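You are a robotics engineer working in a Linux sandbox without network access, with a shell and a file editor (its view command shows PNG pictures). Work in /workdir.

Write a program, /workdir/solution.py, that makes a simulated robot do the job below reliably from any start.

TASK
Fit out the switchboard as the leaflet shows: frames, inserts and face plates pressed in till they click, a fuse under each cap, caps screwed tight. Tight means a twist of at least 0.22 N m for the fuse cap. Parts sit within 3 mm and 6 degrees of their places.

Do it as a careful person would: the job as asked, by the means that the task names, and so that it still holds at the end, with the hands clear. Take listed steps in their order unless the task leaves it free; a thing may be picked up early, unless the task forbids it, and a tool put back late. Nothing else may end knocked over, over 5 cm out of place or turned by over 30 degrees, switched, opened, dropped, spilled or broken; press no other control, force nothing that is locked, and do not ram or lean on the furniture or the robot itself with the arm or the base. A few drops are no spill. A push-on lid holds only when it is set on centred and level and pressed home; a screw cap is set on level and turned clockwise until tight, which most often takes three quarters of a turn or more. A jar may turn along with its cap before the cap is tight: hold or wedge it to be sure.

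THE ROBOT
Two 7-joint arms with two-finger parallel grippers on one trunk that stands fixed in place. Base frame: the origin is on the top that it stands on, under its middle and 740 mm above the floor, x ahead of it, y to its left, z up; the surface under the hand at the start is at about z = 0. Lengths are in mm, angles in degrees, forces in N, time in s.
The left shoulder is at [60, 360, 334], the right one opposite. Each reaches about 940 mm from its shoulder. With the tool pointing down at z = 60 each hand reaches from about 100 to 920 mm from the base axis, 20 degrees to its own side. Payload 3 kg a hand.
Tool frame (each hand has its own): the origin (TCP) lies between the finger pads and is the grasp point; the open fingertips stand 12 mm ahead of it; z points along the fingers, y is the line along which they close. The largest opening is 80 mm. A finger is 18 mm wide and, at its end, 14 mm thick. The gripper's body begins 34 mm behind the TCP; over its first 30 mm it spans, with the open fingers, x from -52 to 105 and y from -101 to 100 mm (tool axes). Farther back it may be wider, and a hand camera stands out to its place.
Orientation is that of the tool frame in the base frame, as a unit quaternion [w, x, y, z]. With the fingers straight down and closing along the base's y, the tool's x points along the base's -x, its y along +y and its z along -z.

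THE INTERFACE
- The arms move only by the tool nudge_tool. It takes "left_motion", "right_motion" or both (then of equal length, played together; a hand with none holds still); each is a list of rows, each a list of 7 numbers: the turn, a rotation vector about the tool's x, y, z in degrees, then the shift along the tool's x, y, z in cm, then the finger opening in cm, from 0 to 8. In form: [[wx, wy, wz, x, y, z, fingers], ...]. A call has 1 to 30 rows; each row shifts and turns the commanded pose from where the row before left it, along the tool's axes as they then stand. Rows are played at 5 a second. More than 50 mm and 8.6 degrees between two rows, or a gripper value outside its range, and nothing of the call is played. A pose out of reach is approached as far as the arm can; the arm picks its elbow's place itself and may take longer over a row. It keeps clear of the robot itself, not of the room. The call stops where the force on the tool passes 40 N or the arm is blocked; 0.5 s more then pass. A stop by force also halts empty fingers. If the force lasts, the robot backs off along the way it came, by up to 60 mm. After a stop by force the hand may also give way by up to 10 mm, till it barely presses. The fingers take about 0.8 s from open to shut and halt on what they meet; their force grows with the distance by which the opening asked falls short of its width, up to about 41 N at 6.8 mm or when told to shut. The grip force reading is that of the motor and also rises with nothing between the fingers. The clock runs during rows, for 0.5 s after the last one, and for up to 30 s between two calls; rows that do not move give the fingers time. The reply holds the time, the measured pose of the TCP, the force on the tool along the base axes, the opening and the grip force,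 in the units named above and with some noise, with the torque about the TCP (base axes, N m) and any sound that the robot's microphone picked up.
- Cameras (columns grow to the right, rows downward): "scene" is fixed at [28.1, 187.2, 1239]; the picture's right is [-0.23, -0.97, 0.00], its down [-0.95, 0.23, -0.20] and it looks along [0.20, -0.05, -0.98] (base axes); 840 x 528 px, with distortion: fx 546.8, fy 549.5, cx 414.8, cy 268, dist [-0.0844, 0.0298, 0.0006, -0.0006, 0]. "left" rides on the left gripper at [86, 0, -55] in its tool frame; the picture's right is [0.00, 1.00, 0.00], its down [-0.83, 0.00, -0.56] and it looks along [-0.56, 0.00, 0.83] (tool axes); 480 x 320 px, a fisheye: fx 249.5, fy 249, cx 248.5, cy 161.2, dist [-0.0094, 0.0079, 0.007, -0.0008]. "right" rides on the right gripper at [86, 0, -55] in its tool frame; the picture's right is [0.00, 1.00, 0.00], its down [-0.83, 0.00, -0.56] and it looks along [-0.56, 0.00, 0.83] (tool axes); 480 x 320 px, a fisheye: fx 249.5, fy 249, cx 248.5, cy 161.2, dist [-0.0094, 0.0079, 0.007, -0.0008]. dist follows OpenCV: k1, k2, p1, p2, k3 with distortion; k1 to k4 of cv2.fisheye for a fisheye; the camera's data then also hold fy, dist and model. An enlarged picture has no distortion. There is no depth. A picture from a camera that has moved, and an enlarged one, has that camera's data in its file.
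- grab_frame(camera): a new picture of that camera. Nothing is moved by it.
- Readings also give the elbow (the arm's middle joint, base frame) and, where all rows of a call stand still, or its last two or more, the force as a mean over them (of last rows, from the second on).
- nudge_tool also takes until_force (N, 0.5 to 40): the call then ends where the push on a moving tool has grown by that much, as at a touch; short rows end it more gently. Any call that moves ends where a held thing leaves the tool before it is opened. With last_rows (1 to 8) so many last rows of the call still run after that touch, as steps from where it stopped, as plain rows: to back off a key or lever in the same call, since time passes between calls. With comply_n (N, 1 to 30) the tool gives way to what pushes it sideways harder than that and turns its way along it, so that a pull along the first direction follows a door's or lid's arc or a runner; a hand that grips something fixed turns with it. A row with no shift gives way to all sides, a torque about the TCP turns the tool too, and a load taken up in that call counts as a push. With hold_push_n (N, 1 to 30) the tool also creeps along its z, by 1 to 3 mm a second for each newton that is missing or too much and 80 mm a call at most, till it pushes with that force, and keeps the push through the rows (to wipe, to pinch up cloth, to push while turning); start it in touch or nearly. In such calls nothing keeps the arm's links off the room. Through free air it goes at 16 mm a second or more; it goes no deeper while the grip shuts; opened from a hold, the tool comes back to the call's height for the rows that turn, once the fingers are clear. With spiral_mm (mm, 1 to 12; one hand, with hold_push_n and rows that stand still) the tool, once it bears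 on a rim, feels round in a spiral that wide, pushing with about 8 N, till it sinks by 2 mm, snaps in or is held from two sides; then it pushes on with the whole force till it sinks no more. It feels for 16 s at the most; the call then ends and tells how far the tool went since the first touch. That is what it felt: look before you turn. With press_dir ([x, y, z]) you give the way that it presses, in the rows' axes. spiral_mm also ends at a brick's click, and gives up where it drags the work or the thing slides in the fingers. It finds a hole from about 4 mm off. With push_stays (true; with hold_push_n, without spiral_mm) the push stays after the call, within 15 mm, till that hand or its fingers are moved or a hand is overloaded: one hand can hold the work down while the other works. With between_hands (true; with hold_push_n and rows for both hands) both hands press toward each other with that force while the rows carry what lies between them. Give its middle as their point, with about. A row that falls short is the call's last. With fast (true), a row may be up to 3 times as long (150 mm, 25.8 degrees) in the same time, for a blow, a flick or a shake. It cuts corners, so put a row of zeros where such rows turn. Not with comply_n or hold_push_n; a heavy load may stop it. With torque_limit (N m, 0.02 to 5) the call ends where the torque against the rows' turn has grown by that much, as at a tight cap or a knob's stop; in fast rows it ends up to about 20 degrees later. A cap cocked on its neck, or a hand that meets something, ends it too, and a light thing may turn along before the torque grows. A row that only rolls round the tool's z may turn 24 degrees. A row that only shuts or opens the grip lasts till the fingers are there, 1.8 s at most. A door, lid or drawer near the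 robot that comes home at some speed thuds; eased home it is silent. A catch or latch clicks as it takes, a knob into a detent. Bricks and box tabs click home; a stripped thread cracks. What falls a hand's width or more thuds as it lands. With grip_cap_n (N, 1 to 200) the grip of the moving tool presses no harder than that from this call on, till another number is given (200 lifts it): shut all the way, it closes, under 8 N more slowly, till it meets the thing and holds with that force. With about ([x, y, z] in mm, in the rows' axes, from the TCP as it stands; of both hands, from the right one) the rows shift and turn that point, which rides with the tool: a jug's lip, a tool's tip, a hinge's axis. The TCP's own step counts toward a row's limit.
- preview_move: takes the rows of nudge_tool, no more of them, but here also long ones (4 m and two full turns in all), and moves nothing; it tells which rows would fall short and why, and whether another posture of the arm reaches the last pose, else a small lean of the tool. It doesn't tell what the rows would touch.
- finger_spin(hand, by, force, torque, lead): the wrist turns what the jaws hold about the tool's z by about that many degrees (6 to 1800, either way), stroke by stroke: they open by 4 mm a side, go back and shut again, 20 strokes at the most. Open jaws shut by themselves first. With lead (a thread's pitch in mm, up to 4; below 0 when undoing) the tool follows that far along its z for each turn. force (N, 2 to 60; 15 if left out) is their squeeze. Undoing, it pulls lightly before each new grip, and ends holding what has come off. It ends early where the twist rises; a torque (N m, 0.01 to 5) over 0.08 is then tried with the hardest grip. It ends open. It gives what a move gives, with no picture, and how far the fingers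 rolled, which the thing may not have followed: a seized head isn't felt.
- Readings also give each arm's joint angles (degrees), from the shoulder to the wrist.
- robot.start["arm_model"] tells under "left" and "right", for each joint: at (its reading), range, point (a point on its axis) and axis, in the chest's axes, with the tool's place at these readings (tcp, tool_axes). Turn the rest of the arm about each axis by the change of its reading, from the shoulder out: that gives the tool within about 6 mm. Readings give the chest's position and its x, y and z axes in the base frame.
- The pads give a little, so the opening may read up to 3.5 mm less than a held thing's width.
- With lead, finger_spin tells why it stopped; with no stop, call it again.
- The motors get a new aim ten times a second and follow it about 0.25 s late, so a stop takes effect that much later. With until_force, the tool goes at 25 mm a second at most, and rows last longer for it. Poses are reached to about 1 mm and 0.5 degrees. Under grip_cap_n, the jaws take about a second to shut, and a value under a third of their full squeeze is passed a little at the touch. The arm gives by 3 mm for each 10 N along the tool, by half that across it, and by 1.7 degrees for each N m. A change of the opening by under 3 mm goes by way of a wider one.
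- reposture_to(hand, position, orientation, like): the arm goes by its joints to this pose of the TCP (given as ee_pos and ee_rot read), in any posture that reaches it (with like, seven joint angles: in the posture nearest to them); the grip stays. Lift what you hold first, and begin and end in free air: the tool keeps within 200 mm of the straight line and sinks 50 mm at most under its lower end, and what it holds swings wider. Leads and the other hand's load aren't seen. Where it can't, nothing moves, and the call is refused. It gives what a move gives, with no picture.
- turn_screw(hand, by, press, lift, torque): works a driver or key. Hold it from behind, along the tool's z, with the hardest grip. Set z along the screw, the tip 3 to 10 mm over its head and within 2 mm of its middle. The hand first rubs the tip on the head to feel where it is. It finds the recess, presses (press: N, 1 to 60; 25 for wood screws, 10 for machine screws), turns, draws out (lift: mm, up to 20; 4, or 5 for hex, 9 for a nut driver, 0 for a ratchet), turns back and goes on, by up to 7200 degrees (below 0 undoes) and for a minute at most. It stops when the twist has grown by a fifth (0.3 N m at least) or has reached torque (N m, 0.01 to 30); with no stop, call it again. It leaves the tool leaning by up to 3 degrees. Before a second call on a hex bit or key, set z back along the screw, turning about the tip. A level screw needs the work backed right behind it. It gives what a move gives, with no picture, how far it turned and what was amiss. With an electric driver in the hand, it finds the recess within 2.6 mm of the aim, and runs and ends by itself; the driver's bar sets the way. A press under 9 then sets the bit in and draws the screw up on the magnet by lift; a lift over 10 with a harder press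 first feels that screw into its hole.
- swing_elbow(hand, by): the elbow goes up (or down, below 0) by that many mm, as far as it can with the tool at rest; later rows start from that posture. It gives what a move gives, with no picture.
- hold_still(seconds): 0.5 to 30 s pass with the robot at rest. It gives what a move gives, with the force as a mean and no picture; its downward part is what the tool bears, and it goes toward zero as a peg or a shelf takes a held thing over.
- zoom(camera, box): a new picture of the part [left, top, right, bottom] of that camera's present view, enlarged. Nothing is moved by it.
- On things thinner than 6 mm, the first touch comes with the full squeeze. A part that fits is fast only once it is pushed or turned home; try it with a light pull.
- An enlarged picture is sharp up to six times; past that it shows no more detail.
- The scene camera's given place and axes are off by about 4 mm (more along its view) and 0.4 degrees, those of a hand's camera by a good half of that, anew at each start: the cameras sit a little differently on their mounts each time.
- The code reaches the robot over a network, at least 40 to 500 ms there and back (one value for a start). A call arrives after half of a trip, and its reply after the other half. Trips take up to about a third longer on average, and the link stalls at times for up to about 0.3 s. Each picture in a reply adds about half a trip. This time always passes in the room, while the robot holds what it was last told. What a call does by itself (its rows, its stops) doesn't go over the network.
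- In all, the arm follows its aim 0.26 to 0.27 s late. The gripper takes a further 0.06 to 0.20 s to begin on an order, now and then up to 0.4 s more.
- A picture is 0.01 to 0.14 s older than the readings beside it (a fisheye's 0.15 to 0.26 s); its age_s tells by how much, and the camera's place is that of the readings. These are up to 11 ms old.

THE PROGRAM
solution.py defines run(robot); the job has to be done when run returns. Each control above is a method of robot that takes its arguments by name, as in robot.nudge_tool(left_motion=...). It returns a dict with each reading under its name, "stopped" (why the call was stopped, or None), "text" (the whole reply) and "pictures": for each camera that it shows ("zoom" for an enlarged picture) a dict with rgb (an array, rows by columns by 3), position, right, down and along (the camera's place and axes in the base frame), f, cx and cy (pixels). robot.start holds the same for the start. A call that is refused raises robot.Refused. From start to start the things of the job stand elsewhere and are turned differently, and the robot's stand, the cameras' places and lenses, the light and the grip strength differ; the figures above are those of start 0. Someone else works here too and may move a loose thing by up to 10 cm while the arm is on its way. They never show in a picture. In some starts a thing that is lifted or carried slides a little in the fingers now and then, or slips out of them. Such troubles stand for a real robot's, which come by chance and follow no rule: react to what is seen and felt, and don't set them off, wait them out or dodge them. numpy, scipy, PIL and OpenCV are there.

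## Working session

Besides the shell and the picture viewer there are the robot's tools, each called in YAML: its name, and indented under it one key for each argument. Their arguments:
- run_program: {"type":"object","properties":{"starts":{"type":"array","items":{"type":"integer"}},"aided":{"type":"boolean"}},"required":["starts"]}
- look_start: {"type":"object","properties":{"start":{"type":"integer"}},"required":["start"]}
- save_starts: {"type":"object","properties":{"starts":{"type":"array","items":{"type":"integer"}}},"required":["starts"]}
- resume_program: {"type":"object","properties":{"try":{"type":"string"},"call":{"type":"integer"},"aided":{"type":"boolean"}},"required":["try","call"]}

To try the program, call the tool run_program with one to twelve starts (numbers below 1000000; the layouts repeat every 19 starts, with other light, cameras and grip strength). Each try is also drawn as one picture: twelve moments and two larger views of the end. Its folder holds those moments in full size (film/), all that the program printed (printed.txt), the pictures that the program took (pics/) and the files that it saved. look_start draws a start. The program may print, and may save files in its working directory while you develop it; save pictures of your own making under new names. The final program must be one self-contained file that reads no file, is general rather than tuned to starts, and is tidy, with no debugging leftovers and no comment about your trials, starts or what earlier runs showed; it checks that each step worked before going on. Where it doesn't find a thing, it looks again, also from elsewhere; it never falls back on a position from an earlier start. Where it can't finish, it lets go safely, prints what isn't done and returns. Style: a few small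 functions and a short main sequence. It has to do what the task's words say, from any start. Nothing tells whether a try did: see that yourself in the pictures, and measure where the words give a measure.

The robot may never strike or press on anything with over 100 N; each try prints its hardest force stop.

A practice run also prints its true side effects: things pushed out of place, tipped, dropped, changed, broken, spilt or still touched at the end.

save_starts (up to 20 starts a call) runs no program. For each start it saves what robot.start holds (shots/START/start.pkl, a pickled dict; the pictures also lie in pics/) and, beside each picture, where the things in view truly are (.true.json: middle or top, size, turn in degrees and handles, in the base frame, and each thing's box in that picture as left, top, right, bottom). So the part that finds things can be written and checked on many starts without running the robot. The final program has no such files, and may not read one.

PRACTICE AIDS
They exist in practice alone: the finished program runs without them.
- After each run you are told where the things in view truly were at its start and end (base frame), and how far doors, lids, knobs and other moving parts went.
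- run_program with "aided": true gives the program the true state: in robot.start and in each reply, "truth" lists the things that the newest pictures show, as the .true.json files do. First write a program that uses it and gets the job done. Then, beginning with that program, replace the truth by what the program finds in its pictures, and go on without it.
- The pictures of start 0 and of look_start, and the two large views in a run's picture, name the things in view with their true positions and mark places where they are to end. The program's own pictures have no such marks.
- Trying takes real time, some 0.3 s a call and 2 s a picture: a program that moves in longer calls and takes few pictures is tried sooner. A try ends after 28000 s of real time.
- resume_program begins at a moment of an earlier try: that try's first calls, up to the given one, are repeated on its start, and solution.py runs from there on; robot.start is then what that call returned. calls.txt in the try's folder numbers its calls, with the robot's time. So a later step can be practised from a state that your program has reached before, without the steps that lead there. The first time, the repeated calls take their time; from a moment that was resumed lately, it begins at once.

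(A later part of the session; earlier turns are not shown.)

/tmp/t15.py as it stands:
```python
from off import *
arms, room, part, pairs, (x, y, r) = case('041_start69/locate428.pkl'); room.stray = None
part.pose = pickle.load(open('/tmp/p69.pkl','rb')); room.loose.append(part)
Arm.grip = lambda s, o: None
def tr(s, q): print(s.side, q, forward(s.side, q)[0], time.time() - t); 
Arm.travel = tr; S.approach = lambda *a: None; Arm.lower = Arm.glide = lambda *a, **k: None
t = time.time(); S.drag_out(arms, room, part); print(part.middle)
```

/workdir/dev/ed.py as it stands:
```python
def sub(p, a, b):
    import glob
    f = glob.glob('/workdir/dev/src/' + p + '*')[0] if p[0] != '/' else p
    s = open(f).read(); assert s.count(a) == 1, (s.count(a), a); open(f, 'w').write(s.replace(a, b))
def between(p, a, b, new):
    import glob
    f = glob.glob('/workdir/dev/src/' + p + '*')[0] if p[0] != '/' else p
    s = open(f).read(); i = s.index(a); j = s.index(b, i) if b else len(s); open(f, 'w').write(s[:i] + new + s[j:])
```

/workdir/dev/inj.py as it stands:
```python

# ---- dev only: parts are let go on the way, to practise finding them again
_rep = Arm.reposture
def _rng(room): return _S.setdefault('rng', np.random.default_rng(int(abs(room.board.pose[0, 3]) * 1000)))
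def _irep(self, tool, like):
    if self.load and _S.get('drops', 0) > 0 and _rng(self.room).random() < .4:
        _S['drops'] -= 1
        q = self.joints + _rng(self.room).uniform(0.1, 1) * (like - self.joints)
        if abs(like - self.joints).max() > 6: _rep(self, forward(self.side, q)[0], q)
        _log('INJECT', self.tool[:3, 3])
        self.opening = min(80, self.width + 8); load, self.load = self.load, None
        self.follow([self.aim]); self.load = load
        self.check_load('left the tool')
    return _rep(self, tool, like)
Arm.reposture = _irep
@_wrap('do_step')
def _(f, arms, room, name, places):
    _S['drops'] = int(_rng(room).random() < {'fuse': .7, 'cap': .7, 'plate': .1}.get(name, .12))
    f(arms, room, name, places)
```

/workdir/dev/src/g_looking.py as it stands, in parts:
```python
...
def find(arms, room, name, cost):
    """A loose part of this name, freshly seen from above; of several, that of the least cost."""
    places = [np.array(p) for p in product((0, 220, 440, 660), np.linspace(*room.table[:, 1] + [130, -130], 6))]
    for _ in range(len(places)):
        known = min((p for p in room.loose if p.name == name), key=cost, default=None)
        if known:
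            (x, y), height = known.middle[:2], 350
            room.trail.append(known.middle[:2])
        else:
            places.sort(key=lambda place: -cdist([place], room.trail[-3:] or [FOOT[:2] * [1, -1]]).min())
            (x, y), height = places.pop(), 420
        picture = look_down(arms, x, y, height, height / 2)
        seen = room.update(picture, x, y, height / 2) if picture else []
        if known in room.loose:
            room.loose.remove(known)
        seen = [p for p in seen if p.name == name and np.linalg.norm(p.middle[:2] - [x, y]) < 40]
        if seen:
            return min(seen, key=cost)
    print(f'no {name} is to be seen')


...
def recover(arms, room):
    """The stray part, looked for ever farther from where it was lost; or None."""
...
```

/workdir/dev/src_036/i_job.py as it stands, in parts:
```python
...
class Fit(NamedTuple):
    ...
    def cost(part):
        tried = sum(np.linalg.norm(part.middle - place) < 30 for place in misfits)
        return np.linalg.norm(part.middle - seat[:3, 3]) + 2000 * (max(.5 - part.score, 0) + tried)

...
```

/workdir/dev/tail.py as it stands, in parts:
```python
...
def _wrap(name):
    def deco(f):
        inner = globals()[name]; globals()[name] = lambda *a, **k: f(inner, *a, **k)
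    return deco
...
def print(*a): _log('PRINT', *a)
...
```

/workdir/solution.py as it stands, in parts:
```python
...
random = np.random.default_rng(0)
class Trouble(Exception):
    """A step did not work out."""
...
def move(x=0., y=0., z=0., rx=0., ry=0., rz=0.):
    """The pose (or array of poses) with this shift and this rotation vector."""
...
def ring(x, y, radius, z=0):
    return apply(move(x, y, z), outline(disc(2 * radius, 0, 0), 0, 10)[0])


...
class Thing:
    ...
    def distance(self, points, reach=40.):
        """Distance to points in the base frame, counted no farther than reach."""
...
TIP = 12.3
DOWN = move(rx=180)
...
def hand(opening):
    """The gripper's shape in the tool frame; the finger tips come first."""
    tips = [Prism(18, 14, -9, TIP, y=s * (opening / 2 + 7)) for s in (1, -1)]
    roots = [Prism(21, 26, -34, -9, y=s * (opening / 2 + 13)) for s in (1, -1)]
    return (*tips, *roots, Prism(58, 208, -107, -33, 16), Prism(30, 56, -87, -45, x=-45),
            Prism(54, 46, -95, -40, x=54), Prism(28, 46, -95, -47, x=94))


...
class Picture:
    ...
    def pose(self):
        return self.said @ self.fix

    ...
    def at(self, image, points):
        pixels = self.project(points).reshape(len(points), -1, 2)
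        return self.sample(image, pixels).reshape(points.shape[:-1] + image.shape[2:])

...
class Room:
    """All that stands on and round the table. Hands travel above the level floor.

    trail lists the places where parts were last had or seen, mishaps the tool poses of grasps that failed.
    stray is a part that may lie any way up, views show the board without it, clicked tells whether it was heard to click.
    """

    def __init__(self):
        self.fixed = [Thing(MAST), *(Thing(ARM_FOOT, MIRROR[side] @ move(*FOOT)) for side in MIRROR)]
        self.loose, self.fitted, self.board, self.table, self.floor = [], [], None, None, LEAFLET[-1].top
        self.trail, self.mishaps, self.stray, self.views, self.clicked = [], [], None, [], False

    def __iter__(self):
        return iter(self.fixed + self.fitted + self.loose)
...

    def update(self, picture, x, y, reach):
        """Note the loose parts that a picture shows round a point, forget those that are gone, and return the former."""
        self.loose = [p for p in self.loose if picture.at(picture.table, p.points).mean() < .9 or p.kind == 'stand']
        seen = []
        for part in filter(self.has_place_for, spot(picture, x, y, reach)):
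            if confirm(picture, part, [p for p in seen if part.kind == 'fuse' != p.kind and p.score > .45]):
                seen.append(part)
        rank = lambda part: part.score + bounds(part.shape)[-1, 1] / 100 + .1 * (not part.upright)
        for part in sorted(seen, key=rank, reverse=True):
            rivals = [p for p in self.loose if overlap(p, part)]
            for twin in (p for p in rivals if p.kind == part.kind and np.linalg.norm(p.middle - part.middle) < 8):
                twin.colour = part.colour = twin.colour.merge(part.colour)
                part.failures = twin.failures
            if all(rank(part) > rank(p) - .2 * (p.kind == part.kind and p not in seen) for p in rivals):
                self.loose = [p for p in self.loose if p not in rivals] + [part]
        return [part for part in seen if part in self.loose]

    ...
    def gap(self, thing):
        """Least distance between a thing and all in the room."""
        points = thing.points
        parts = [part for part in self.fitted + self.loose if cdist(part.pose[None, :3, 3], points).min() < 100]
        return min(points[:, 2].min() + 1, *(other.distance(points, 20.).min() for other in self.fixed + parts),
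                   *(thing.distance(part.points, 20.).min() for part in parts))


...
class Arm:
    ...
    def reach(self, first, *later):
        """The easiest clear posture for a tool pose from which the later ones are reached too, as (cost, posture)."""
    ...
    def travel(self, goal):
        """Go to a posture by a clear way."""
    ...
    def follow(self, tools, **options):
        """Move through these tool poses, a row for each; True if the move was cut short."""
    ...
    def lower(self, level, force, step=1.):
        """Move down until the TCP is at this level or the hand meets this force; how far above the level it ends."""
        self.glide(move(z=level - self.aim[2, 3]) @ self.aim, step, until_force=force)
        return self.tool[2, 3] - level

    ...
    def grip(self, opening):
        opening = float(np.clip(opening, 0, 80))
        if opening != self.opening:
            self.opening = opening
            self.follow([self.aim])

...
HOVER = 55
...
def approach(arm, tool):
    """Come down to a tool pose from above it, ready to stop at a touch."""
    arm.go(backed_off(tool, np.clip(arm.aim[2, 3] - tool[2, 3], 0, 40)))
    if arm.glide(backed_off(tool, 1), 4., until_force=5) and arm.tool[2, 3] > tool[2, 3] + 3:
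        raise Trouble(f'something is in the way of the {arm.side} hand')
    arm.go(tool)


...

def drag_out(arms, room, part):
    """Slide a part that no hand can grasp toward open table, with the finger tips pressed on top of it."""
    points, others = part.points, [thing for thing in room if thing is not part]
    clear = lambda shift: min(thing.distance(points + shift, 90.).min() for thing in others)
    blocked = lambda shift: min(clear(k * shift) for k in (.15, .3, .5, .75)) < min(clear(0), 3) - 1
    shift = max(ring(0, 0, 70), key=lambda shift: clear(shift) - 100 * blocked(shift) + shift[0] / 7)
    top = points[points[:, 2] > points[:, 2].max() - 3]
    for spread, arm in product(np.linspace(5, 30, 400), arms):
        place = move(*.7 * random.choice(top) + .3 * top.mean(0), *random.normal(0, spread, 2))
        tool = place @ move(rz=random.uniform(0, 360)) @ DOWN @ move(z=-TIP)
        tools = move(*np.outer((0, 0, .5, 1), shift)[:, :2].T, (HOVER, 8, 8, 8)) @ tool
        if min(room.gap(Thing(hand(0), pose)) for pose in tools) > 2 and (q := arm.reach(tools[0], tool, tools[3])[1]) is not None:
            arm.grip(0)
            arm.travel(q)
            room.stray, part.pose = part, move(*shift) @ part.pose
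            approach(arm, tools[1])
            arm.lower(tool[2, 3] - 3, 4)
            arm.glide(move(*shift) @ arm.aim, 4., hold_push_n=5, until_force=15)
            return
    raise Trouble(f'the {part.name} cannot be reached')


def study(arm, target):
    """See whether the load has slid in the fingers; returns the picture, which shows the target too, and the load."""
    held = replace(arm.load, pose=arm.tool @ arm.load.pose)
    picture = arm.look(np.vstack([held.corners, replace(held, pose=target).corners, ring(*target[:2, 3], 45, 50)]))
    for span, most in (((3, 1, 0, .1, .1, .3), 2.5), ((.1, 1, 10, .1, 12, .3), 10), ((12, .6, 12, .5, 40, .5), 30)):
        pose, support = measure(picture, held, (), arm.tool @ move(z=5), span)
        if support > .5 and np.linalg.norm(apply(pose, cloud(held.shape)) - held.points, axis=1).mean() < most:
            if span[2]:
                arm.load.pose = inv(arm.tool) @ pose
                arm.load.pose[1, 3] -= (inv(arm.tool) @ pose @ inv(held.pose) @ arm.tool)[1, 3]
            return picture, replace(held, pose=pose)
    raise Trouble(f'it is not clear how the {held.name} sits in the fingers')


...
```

```bash
cd /workdir; dev/log 045_start72 272 296 | cut -c1-170; echo; dev/log 045_start73 331 365 | cut -c1-170; echo; dev/log 045_start74 239 261 | cut -c1-170
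```

```text
272 locate 377 -251 (array([379., -251., 7.]), 'tilt 0') cpu 9 [('black mo', [379.0, -251.0, 7.0], 0)]
272 recovered [379. -250.9 -0.1 -0. 0.4 46.] middle [379.04 -250.86 6.92]
272 grasp right cost 9 w 28.3 34 ready z [-0.01 -0. -1.] hover 55 [16. 5. 2. 166. -1. 10. -116.] cpu 0.5
278 measure black frame [0.01 0.49 -0. -0. -0. -0.15] sup 0.77
280 nudge_ r until_=5 [378.4, -250.4, 15.1] F [-0.7, 0.9, -0.4] w 34.4 
283 nudge_ r until_=20 [379.3, -250.5, 69.3] F [-0.2, 0.0, -0.5] w 26.9 
287 measure black frame [0.42 -0.08 0. 0.01 0.1 -0.18] sup 0.66
287 seat [-0.19 0.31 -0.02 0.01 -0. 0.17] level 59.2
289 nudge_ r until_=5 rel [0.9 -0.3 9.2] F [-0.5, 0.2, 0.2] w 26.9 
290 repost r rel [0.9 -0.2 9.4] F [0.3, -0.6, 0.0] w 26.9 
291 repost r rel [0.7 0.4 6.] F [-0.7, 1.7, 0.3] w 26.9 
292 nudge_ r until_=8 rel [0.4 0.8 -0.2] F [0.0, 1.4, -2.3] w 26.9 row 6: F changed by as much as was heard: snap
293 nudge_ r rel [0.3 -0.9 0.4] F [0.1, -0.3, -0.5] w 35.0 
294 repost r [532.3, -360.2, 630.4] F [0.5, 0.4, -0.2] w 35.0 heard: pop
296 found grey frame [331. 541.7 0. 0. 0. 21.8] score 0.71 [-0.34 -0.13 0.33 0.81 nan]
296 grasp left cost 37 w 56 62 STAGE z [-0.46 -0.19 -0.87] hover 55 [-23. 16. -8. 140. -3. 53. -186.] cpu 4.3

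331 locate 264 49 (array([265., 49., 7.]), 'tilt 1') cpu 8 [('grey mou', [265.0, 49.0, 7.0], 0)]
331 recovered [264.8 49.2 0.3 0.8 -0.1 45.3] middle [264.84 49.1 7.35]
331 grasp right cost 5 w 28.3 34 ready z [-0. 0.01 -1.] hover 55 [54. 16. 8. 145. -6. 18. -68.] cpu 0.8
335 measure grey frame [0.44 -0.74 -0. -0. -0. -0.38] sup 0.82
337 nudge_ r until_=5 [265.9, 48.3, 15.8] F [0.6, -0.7, 0.6] w 34.0 
340 nudge_ r until_=20 [264.9, 48.2, 70.6] F [-0.1, 0.2, -0.4] w 27.3 
343 measure grey frame [-0.04 0.18 0. 0.01 0.04 -0.04] sup 0.67
343 seat [-0.3 0.46 0.05 0.16 0. -0.06] level 58.4
345 nudge_ r until_=5 rel [-0.7 0.4 9.7] F [-0.5, 0.3, -0.3] w 27.3 
346 repost r rel [-0.4 0.3 8.6] F [-1.3, -0.1, -0.3] w 27.3 
347 repost r rel [0.8 0.9 7.] F [-1.2, 1.7, 7.7] w 27.3 
348 nudge_ r spiral=3 rel [0.1 -0.8 0.4] F [-0.1, -0.2, 0.2] w 27.3 row 5: it sank and bears again, or went: [-0.8, -1.3, -6.6] heard: snap
349 nudge_ r until_=8 rel [0.1 -0.8 0.4] F [1.0, 0.2, 0.3] w 27.3 row 3: F changed by as much as was
350 nudge_ r rel [0.2 -0.8 0.4] F [0.4, 0.1, -0.3] w 35.1 
351 repost r [343.9, -157.1, 62.4] F [-2.9, 1.0, -0.8] w 34.7 stopped: F passed its limit at 41 heard: pop
352 repost r [343.9, -156.2, 63.1] F [-4.5, 0.3, -0.3] w 34.9 stopped: F passed its limit at 41 
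353 repost r [344.0, -155.9, 64.0] F [-4.7, 1.6, 0.1] w 34.8 stopped: F passed its limit at 41 
354 repost r [344.3, -147.7, 64.9] F [-1.8, -3.5, 1.2] w 34.8 stopped: F passed its limit at 42 
355 repost r [344.0, -147.3, 64.1] F [-1.8, -5.4, 1.0] w 34.7 stopped: F passed its limit at 44 
356 repost r [344.1, -147.1, 64.0] F [-1.3, -4.6, 1.8] w 34.7 stopped: F passed its limit at 42 
365 found green frame [152. 106. 0. 0. 0. 173.6] score 0.58 [-0.31 -0.64 -0.16 0.16 nan]
365 grasp left cost 36 w 56 68 STAGE z [-0.5 0.06 -0.87] hover 55 [34. 5. 20. 160. 31. 41. -161.] cpu 9.1

239 locate 382 182 (array([384., 182., 7.]), 'tilt 0') cpu 10 [('black mo', [384.0, 182.0, 7.0], 0)]
239 recovered [384. 181.5 0.3 0. -0.2 -42.7] middle [383.99 181.51 7.28]
239 grasp right cost 3 w 28.3 34 ready z [0. -0. -1.] hover 55 [58. 36. 1. 108. -2. 36. 13.] cpu 0.5
243 measure black frame [0.18 0.04 -0. -0. 0. -0.03] sup 0.71
245 nudge_ r until_=5 [384.8, 181.8, 16.0] F [0.7, -0.1, -0.1] w 34.5 
248 nudge_ r until_=20 [384.0, 181.5, 69.0] F [0.3, 0.0, -0.6] w 27.4 
251 measure black frame [-0.81 0.13 0. -0.08 0.09 0.26] sup 0.70
251 seat [-0.63 -0.27 0. 0.01 0. -0.03] level 58.7
253 nudge_ r until_=5 rel [-0.2 0.2 10.4] F [0.0, 1.3, -0.3] w 27.4 
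254 repost r rel [-0.2 0.3 9.] F [-0.5, -0.1, -0.7] w 27.4 
255 repost r rel [-0.2 -0. 4.3] F [-0.6, 0.1, -0.1] w 27.4 
256 nudge_ r until_=8 rel [-0.1 -0.1 0.5] F [-0.6, 0.2, 1.6] w 27.4 row 6: F changed by as much as was heard: snap
257 nudge_ r rel [-0.1 -0. 0.4] F [0.4, -0.1, 1.6] w 35.4 
258 repost r [409.8, 27.3, 178.9] F [0.6, -0.8, 0.8] w 35.4 heard: pop
261 found grey frame [310. 364. 0. 0. 0. 26.4] score 0.71 [-0.33 -0.14 0.29 0.84 nan]
261 grasp left cost 37 w 56 68 STAGE z [-0.45 -0.22 -0.87] hover 55 [-7. 7. -1. 155. 12. 47. -173.] cpu 4.1
```

```bash
cd /workdir; dev/log 045_start73 472 484 | cut -c1-170; dev/log 045_start73 555 564 | cut -c1-170; dev/log 045_start74 406 416| cut -c1-170; dev/log 045_start74 200 219| cut -c1-250; grep REFUSED runs/045_start74/log.txt | sed -E 's/ +/ /g' | head -5 | cut -c1-260
```

```text
472 found socket [553.4 -707.6 0. 0. 0. 133.2] score 0.90 [-0.34 -0.02 0.62 1.18 nan]
472 DRAG socket [553.4 -707.6 12.5]
479 nudge_ r until_=5 [563.2, -708.1, 46.7] F [0.4, -0.3, 0.0] w 0.1 
481 nudge_ r until_=4 [563.5, -708.0, 38.6] F [0.9, -0.3, 0.4] w 0.1 row 10: F changed by as much as wa
482 nudge_ r until_=15 [633.9, -697.8, 24.8] F [-0.6, -0.1, -0.1] w 0.1 
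482 dragged to [622.8 -698.46 12.5]
483 RECOVER socket [622.8 -698.5 0. 0. 0. 133.2]
555 found cap [336. -493. 0. 0. 0. 0.] score 0.73 [0.19 0.29 -0.32 -0. nan]
555 DRAG cap [336. -493. 15.]
559 nudge_ r until_=5 [347.3, -494.8, 51.3] F [-0.3, -0.3, -0.1] w 0.1 
561 nudge_ r until_=4 [346.7, -495.6, 43.9] F [0.2, 0.4, 0.0] w 0.1 row 7: F changed by as much as was
562 nudge_ r until_=15 [304.1, -552.8, 37.5] F [0.3, -0.5, -0.6] w 0.1 
562 dragged to [293.39 -548.53 15.]
563 RECOVER cap [293.4 -548.5 0. 0. 0. 0.]
406 found socket [325.4 -359.6 0. 0. 0. 159.6] score 0.87 [-0.32 -0.08 0.68 1.21 nan]
406 DRAG socket [325.4 -359.6 12.5]
411 nudge_ l until_=5 [319.7, -355.9, 45.9] F [-0.2, 0.8, -0.4] w 0.0 
413 nudge_ l until_=4 [320.5, -356.3, 40.1] F [0.3, 0.1, 0.0] w 0.0 row 9: F changed by as much as was
414 nudge_ l until_=15 [388.5, -345.9, 30.8] F [-0.3, 0.7, 0.3] w 0.0 
414 dragged to [394.8 -350.46 12.5]
415 RECOVER socket [394.8 -350.5 0. 0. 0. 159.6]
202 nudge_ r until_=20 [227.6, 174.5, 72.9] F [0.6, -0.6, -0.4] w 55.4 
202 plan down cpu 1.0 [71. 61. 10. 71. -69. 113. -40.]
203 REFUSED reposture_to it found no way there; nothing moved [array([64.4, 50.8, 7.7, 70.3, -33.8, 100.9, -109.8])] [70.77 60.84 10.37 71.23 -68.76 112.53 -39.5] [382.23 182.28 131.46]
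204 REFUSED reposture_to it found no way there; nothing moved [array([68.3, 55.6, 8.1, 71.1, -50.9, 106.5, -74.9])] [70.77 60.84 10.37 71.23 -68.76 112.53 -39.5] [382.23 182.28 131.46]
205 REFUSED reposture_to it found no way there; nothing moved [array([69.7, 58.2, 8.9, 71.2, -59.5, 109.2, -57.1])] [70.77 60.84 10.37 71.23 -68.76 112.53 -39.5] [382.23 182.28 131.46]
206 REFUSED reposture_to it found no way there; nothing moved [array([70.7, 59.6, 8.9, 70.9, -63.5, 110.8, -48.8])] [70.77 60.84 10.37 71.23 -68.76 112.53 -39.5] [382.23 182.28 131.46]
208 measure black frame [0.12 0.44 0. 0.01 -0. -0.05] sup 0.56
208 REFUSED reposture_to it found no way there; nothing moved [array([64.3, 62.6, 20.8, 70.8, -76.4, 117.3, -38.4])] [64.3 62.6 20.8 70.8 -76.4 117.3 -38.4] [382.23 182.28 116.46]
209 nudge_ r [382.4, 183.0, 131.5] F [-0.8, 0.4, -1.2] w 55.5 right hand out of reach, approached as far as the arm can: row 1 (row 1: the arm would meet the robot's body; short by 8.0 mm an
209 PRINT the right arm fell short of a pose; trying again
209 plan down cpu 1.6 [-11. 72. 61. 106. 30. 50. 55.]
214 measure black frame [0.26 0.1 0. 0.02 -0.01 -0.17] sup 0.61
216 nudge_ r until_=4 [388.0, 177.5, 81.0] F [-0.8, 0.0, -0.6] w 55.5 
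217 nudge_ r until_=3 [387.8, 177.5, 77.2] F [1.0, -0.1, 1.2] w 55.5 row 7: F changed by as much as was
219 set down [375.8 189.2 0. -0. 0. 135.] UNSURE
219 RECOVER black frame [375.8 189.2 0. -0. 0. 135.]
[203 473.8] REFUSED reposture_to it found no way there; nothing moved [array([ 64.4, 50.8, 7.7, 70.3, -33.8, 100.9, -109.8])] [ 70.77 60.84 10.37 71.23 -68.76 112.53 -39.5 ] [382.23 182.28 131.46]
[204 476.0] REFUSED reposture_to it found no way there; nothing moved [array([ 68.3, 55.6, 8.1, 71.1, -50.9, 106.5, -74.9])] [ 70.77 60.84 10.37 71.23 -68.76 112.53 -39.5 ] [382.23 182.28 131.46]
[205 477.7] REFUSED reposture_to it found no way there; nothing moved [array([ 69.7, 58.2, 8.9, 71.2, -59.5, 109.2, -57.1])] [ 70.77 60.84 10.37 71.23 -68.76 112.53 -39.5 ] [382.23 182.28 131.46]
[206 479.3] REFUSED reposture_to it found no way there; nothing moved [array([ 70.7, 59.6, 8.9, 70.9, -63.5, 110.8, -48.8])] [ 70.77 60.84 10.37 71.23 -68.76 112.53 -39.5 ] [382.23 182.28 131.46]
[208 481.5] REFUSED reposture_to it found no way there; nothing moved [array([ 64.3, 62.6, 20.8, 70.8, -76.4, 117.3, -38.4])] [ 64.3 62.6 20.8 70.8 -76.4 117.3 -38.4] [382.23 182.28 116.46]
```

```bash
cd /workdir; grep -c "pop" runs/0{36,38,39,40,41}_start*/log.txt | grep -v ":0"; cat runs/0{36,40}_start*/log.txt | grep -o "heard:.*" | sort | uniq -c | sort -rn | head; cat runs/0{36,40}_start*/log.txt | grep -o "PRINT.*" | sed -E 's/(black|grey|green) //' | sort | uniq -c | sort -rn | cut -c1-150 | head -20
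```

```text
runs/041_start66/log.txt:1
    214 heard: snap
      3 heard: snap hardest press of base, trunk or arm so far: 43 N
      2 heard: thud
     28 PRINT the right arm fell short of a pose; trying again
     26 PRINT no clear way for the right arm; trying again
     19 PRINT no clear way for the left arm; trying again
     15 PRINT the left arm fell short of a pose; trying again
     14 PRINT the socket cannot be reached; trying again
     10 PRINT this plate does not fit; trying again
     10 PRINT this plate does not click here; trying again
      8 PRINT the plate slipped out of the fingers; trying again
      4 PRINT the frame is not where it was seen; trying again
      3 PRINT the cap slipped out of the fingers; trying again
      2 PRINT the right arm was stopped: stopped (right hand): the held thing left the tool; the commanded pose is now the measured one; trying again
      2 PRINT the plate does not go in; trying again
      2 PRINT the blank is not where it was seen; trying again
      2 PRINT Stopped: the frame could not be fitted. Not fitted: grey frame, green frame, socket, socket, socket, switch, pilot lamp, switch, blank, 
      1 PRINT what looked like a blank is a switch; trying again
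      1 PRINT the switch slipped out of the fingers; trying again
      1 PRINT the socket slipped out of the fingers; trying again
      1 PRINT the plate does not hold; trying again
      1 PRINT the left arm was stopped: stopped (left hand): the force on the tool passed its limit at 40 N (the readings are from after the stop); th
      1 PRINT the frame slipped out of the fingers; trying again
```

```bash
cd /workdir; PYTHONPATH=dev python - <<'E'
from ed import *
between('h', 'def drag_out', 'def study', '''def drag_out(arms, room, part):
    """Slide a part that no hand can grasp toward open table, with the finger tips pressed on top of it."""
    points, others = part.points, [thing for thing in room if thing is not part]
    clear = lambda shift: min(thing.distance(points + shift, 90.).min() for thing in others)
    blocked = lambda shift: min(clear(k * shift) for k in (.2, .4, .7)) < min(clear(0), 3) - 1
    shift = max(ring(0, 0, 50), key=lambda shift: clear(shift) - 100 * blocked(shift) + shift[0] / 5)
    path, top = move(*np.linspace(0, shift, 22).T), points[points[:, 2] > points[:, 2].max() - 3]
    for spread, arm in product(np.linspace(5, 30, 400), arms):
        place = move(*(random.choice(top) + top.mean(0)) / 2, *random.normal(0, spread, 2))
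        tool = place @ move(rz=random.uniform(0, 360)) @ DOWN @ move(z=-TIP)
        if min(room.gap(Thing(hand(0), pose)) for pose in move(z=8) @ path[::7] @ tool) > 2:
            if (posture := arm.reach(move(z=HOVER) @ tool, tool, path[-1] @ tool)[1]) is not None:
                arm.grip(0)
                arm.travel(posture)
                room.stray, part.pose = part, path[-1] @ part.pose
                approach(arm, move(z=8) @ tool)
                arm.lower(tool[2, 3] - 3, 4)
                arm.follow([arm.aim] * 8 + list(path @ arm.aim), hold_push_n=5, until_force=15)
                return
    raise Trouble(f'the {part.name} cannot be reached')


''')
sub('e', '''    stray is a part that may lie any way up, views show the board without it, clicked tells whether it was heard to click.
''', '''    missing has, by name, the last part that was no longer to be seen where it had stood.
    stray is a part that may lie any way up, views show the board without it, clicked tells whether it was heard to click.
''')
sub('e', '''        self.trail, self.mishaps, self.stray, self.views, self.clicked = [], [], None, [], False
''', '''        self.trail, self.mishaps, self.missing = [], [], {}
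        self.stray, self.views, self.clicked = None, [], False
''')
sub('e', '''        self.loose = [p for p in self.loose if picture.at(picture.table, p.points).mean() < .9 or p.kind == 'stand']
''', '''        self.forget(*(p for p in self.loose if picture.at(picture.table, p.points).mean() > .9 and p.kind != 'stand'))
''')
sub('e', '''    def update(self, picture''', '''    def forget(self, *parts):
        self.missing.update((part.name, part) for part in parts if part in self.loose)
        self.loose = [part for part in self.loose if part not in parts]

    def update(self, picture''')
sub('g', '''        if known in room.loose:
            room.loose.remove(known)
''', '''        room.forget(known)
''')
sub('g', '''    print(f'no {name} is to be seen')
''', '''    print(f'no {name} stands upright on the table')
    room.stray = room.missing.pop(name, None)
    return room.stray and recover(arms, room)
''')
sub('g', "A loose part of this name, freshly seen from above; of several, that of the least cost.", "A loose part of this name, freshly seen; of several, that of the least cost. None if there is none.")
E
cat >> dev/inj.py <<'E'
@_wrap('take_and_fit')
def _(f, arms, room, part, seats):
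    if part.pose[2, 3] < 30 and part.kind != 'fuse' and _rng(room).random() < .04: return drag_out(arms, room, part)
    return f(arms, room, part, seats)
E
dev/build; cat dev/src/[a-i]_*.py dev/tail.py dev/inj.py > solution.py; python -c "import solution"; dev/py /tmp/t15.py 2>&1 | tail -3; sed -n '/^def find(/,/^def search_round/p' dev/src/g_looking.py
```

```text
1833 solution.py
    reply = self.read(self.robot.nudge_tool(**{self.side + '_motion': np.array(rows).tolist()}, **options))
                      ^^^^^^^^^^^^^^^^^^^^^
AttributeError: 'NoneType' object has no attribute 'nudge_tool'
def find(arms, room, name, cost):
    """A loose part of this name, freshly seen; of several, that of the least cost. None if there is none."""
    places = [np.array(p) for p in product((0, 220, 440, 660), np.linspace(*room.table[:, 1] + [130, -130], 6))]
    for _ in range(len(places)):
        known = min((p for p in room.loose if p.name == name), key=cost, default=None)
        if known:
            (x, y), height = known.middle[:2], 350
            room.trail.append(known.middle[:2])
        else:
            places.sort(key=lambda place: -cdist([place], room.trail[-3:] or [FOOT[:2] * [1, -1]]).min())
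            (x, y), height = places.pop(), 420
        picture = look_down(arms, x, y, height, height / 2)
        seen = room.update(picture, x, y, height / 2) if picture else []
        room.forget(known)
        seen = [p for p in seen if p.name == name and np.linalg.norm(p.middle[:2] - [x, y]) < 40]
        if seen:
            return min(seen, key=cost)
    print(f'no {name} stands upright on the table')
    room.stray = room.missing.pop(name, None)
    return room.stray and recover(arms, room)


def search_round(arms, room, part, place):
```

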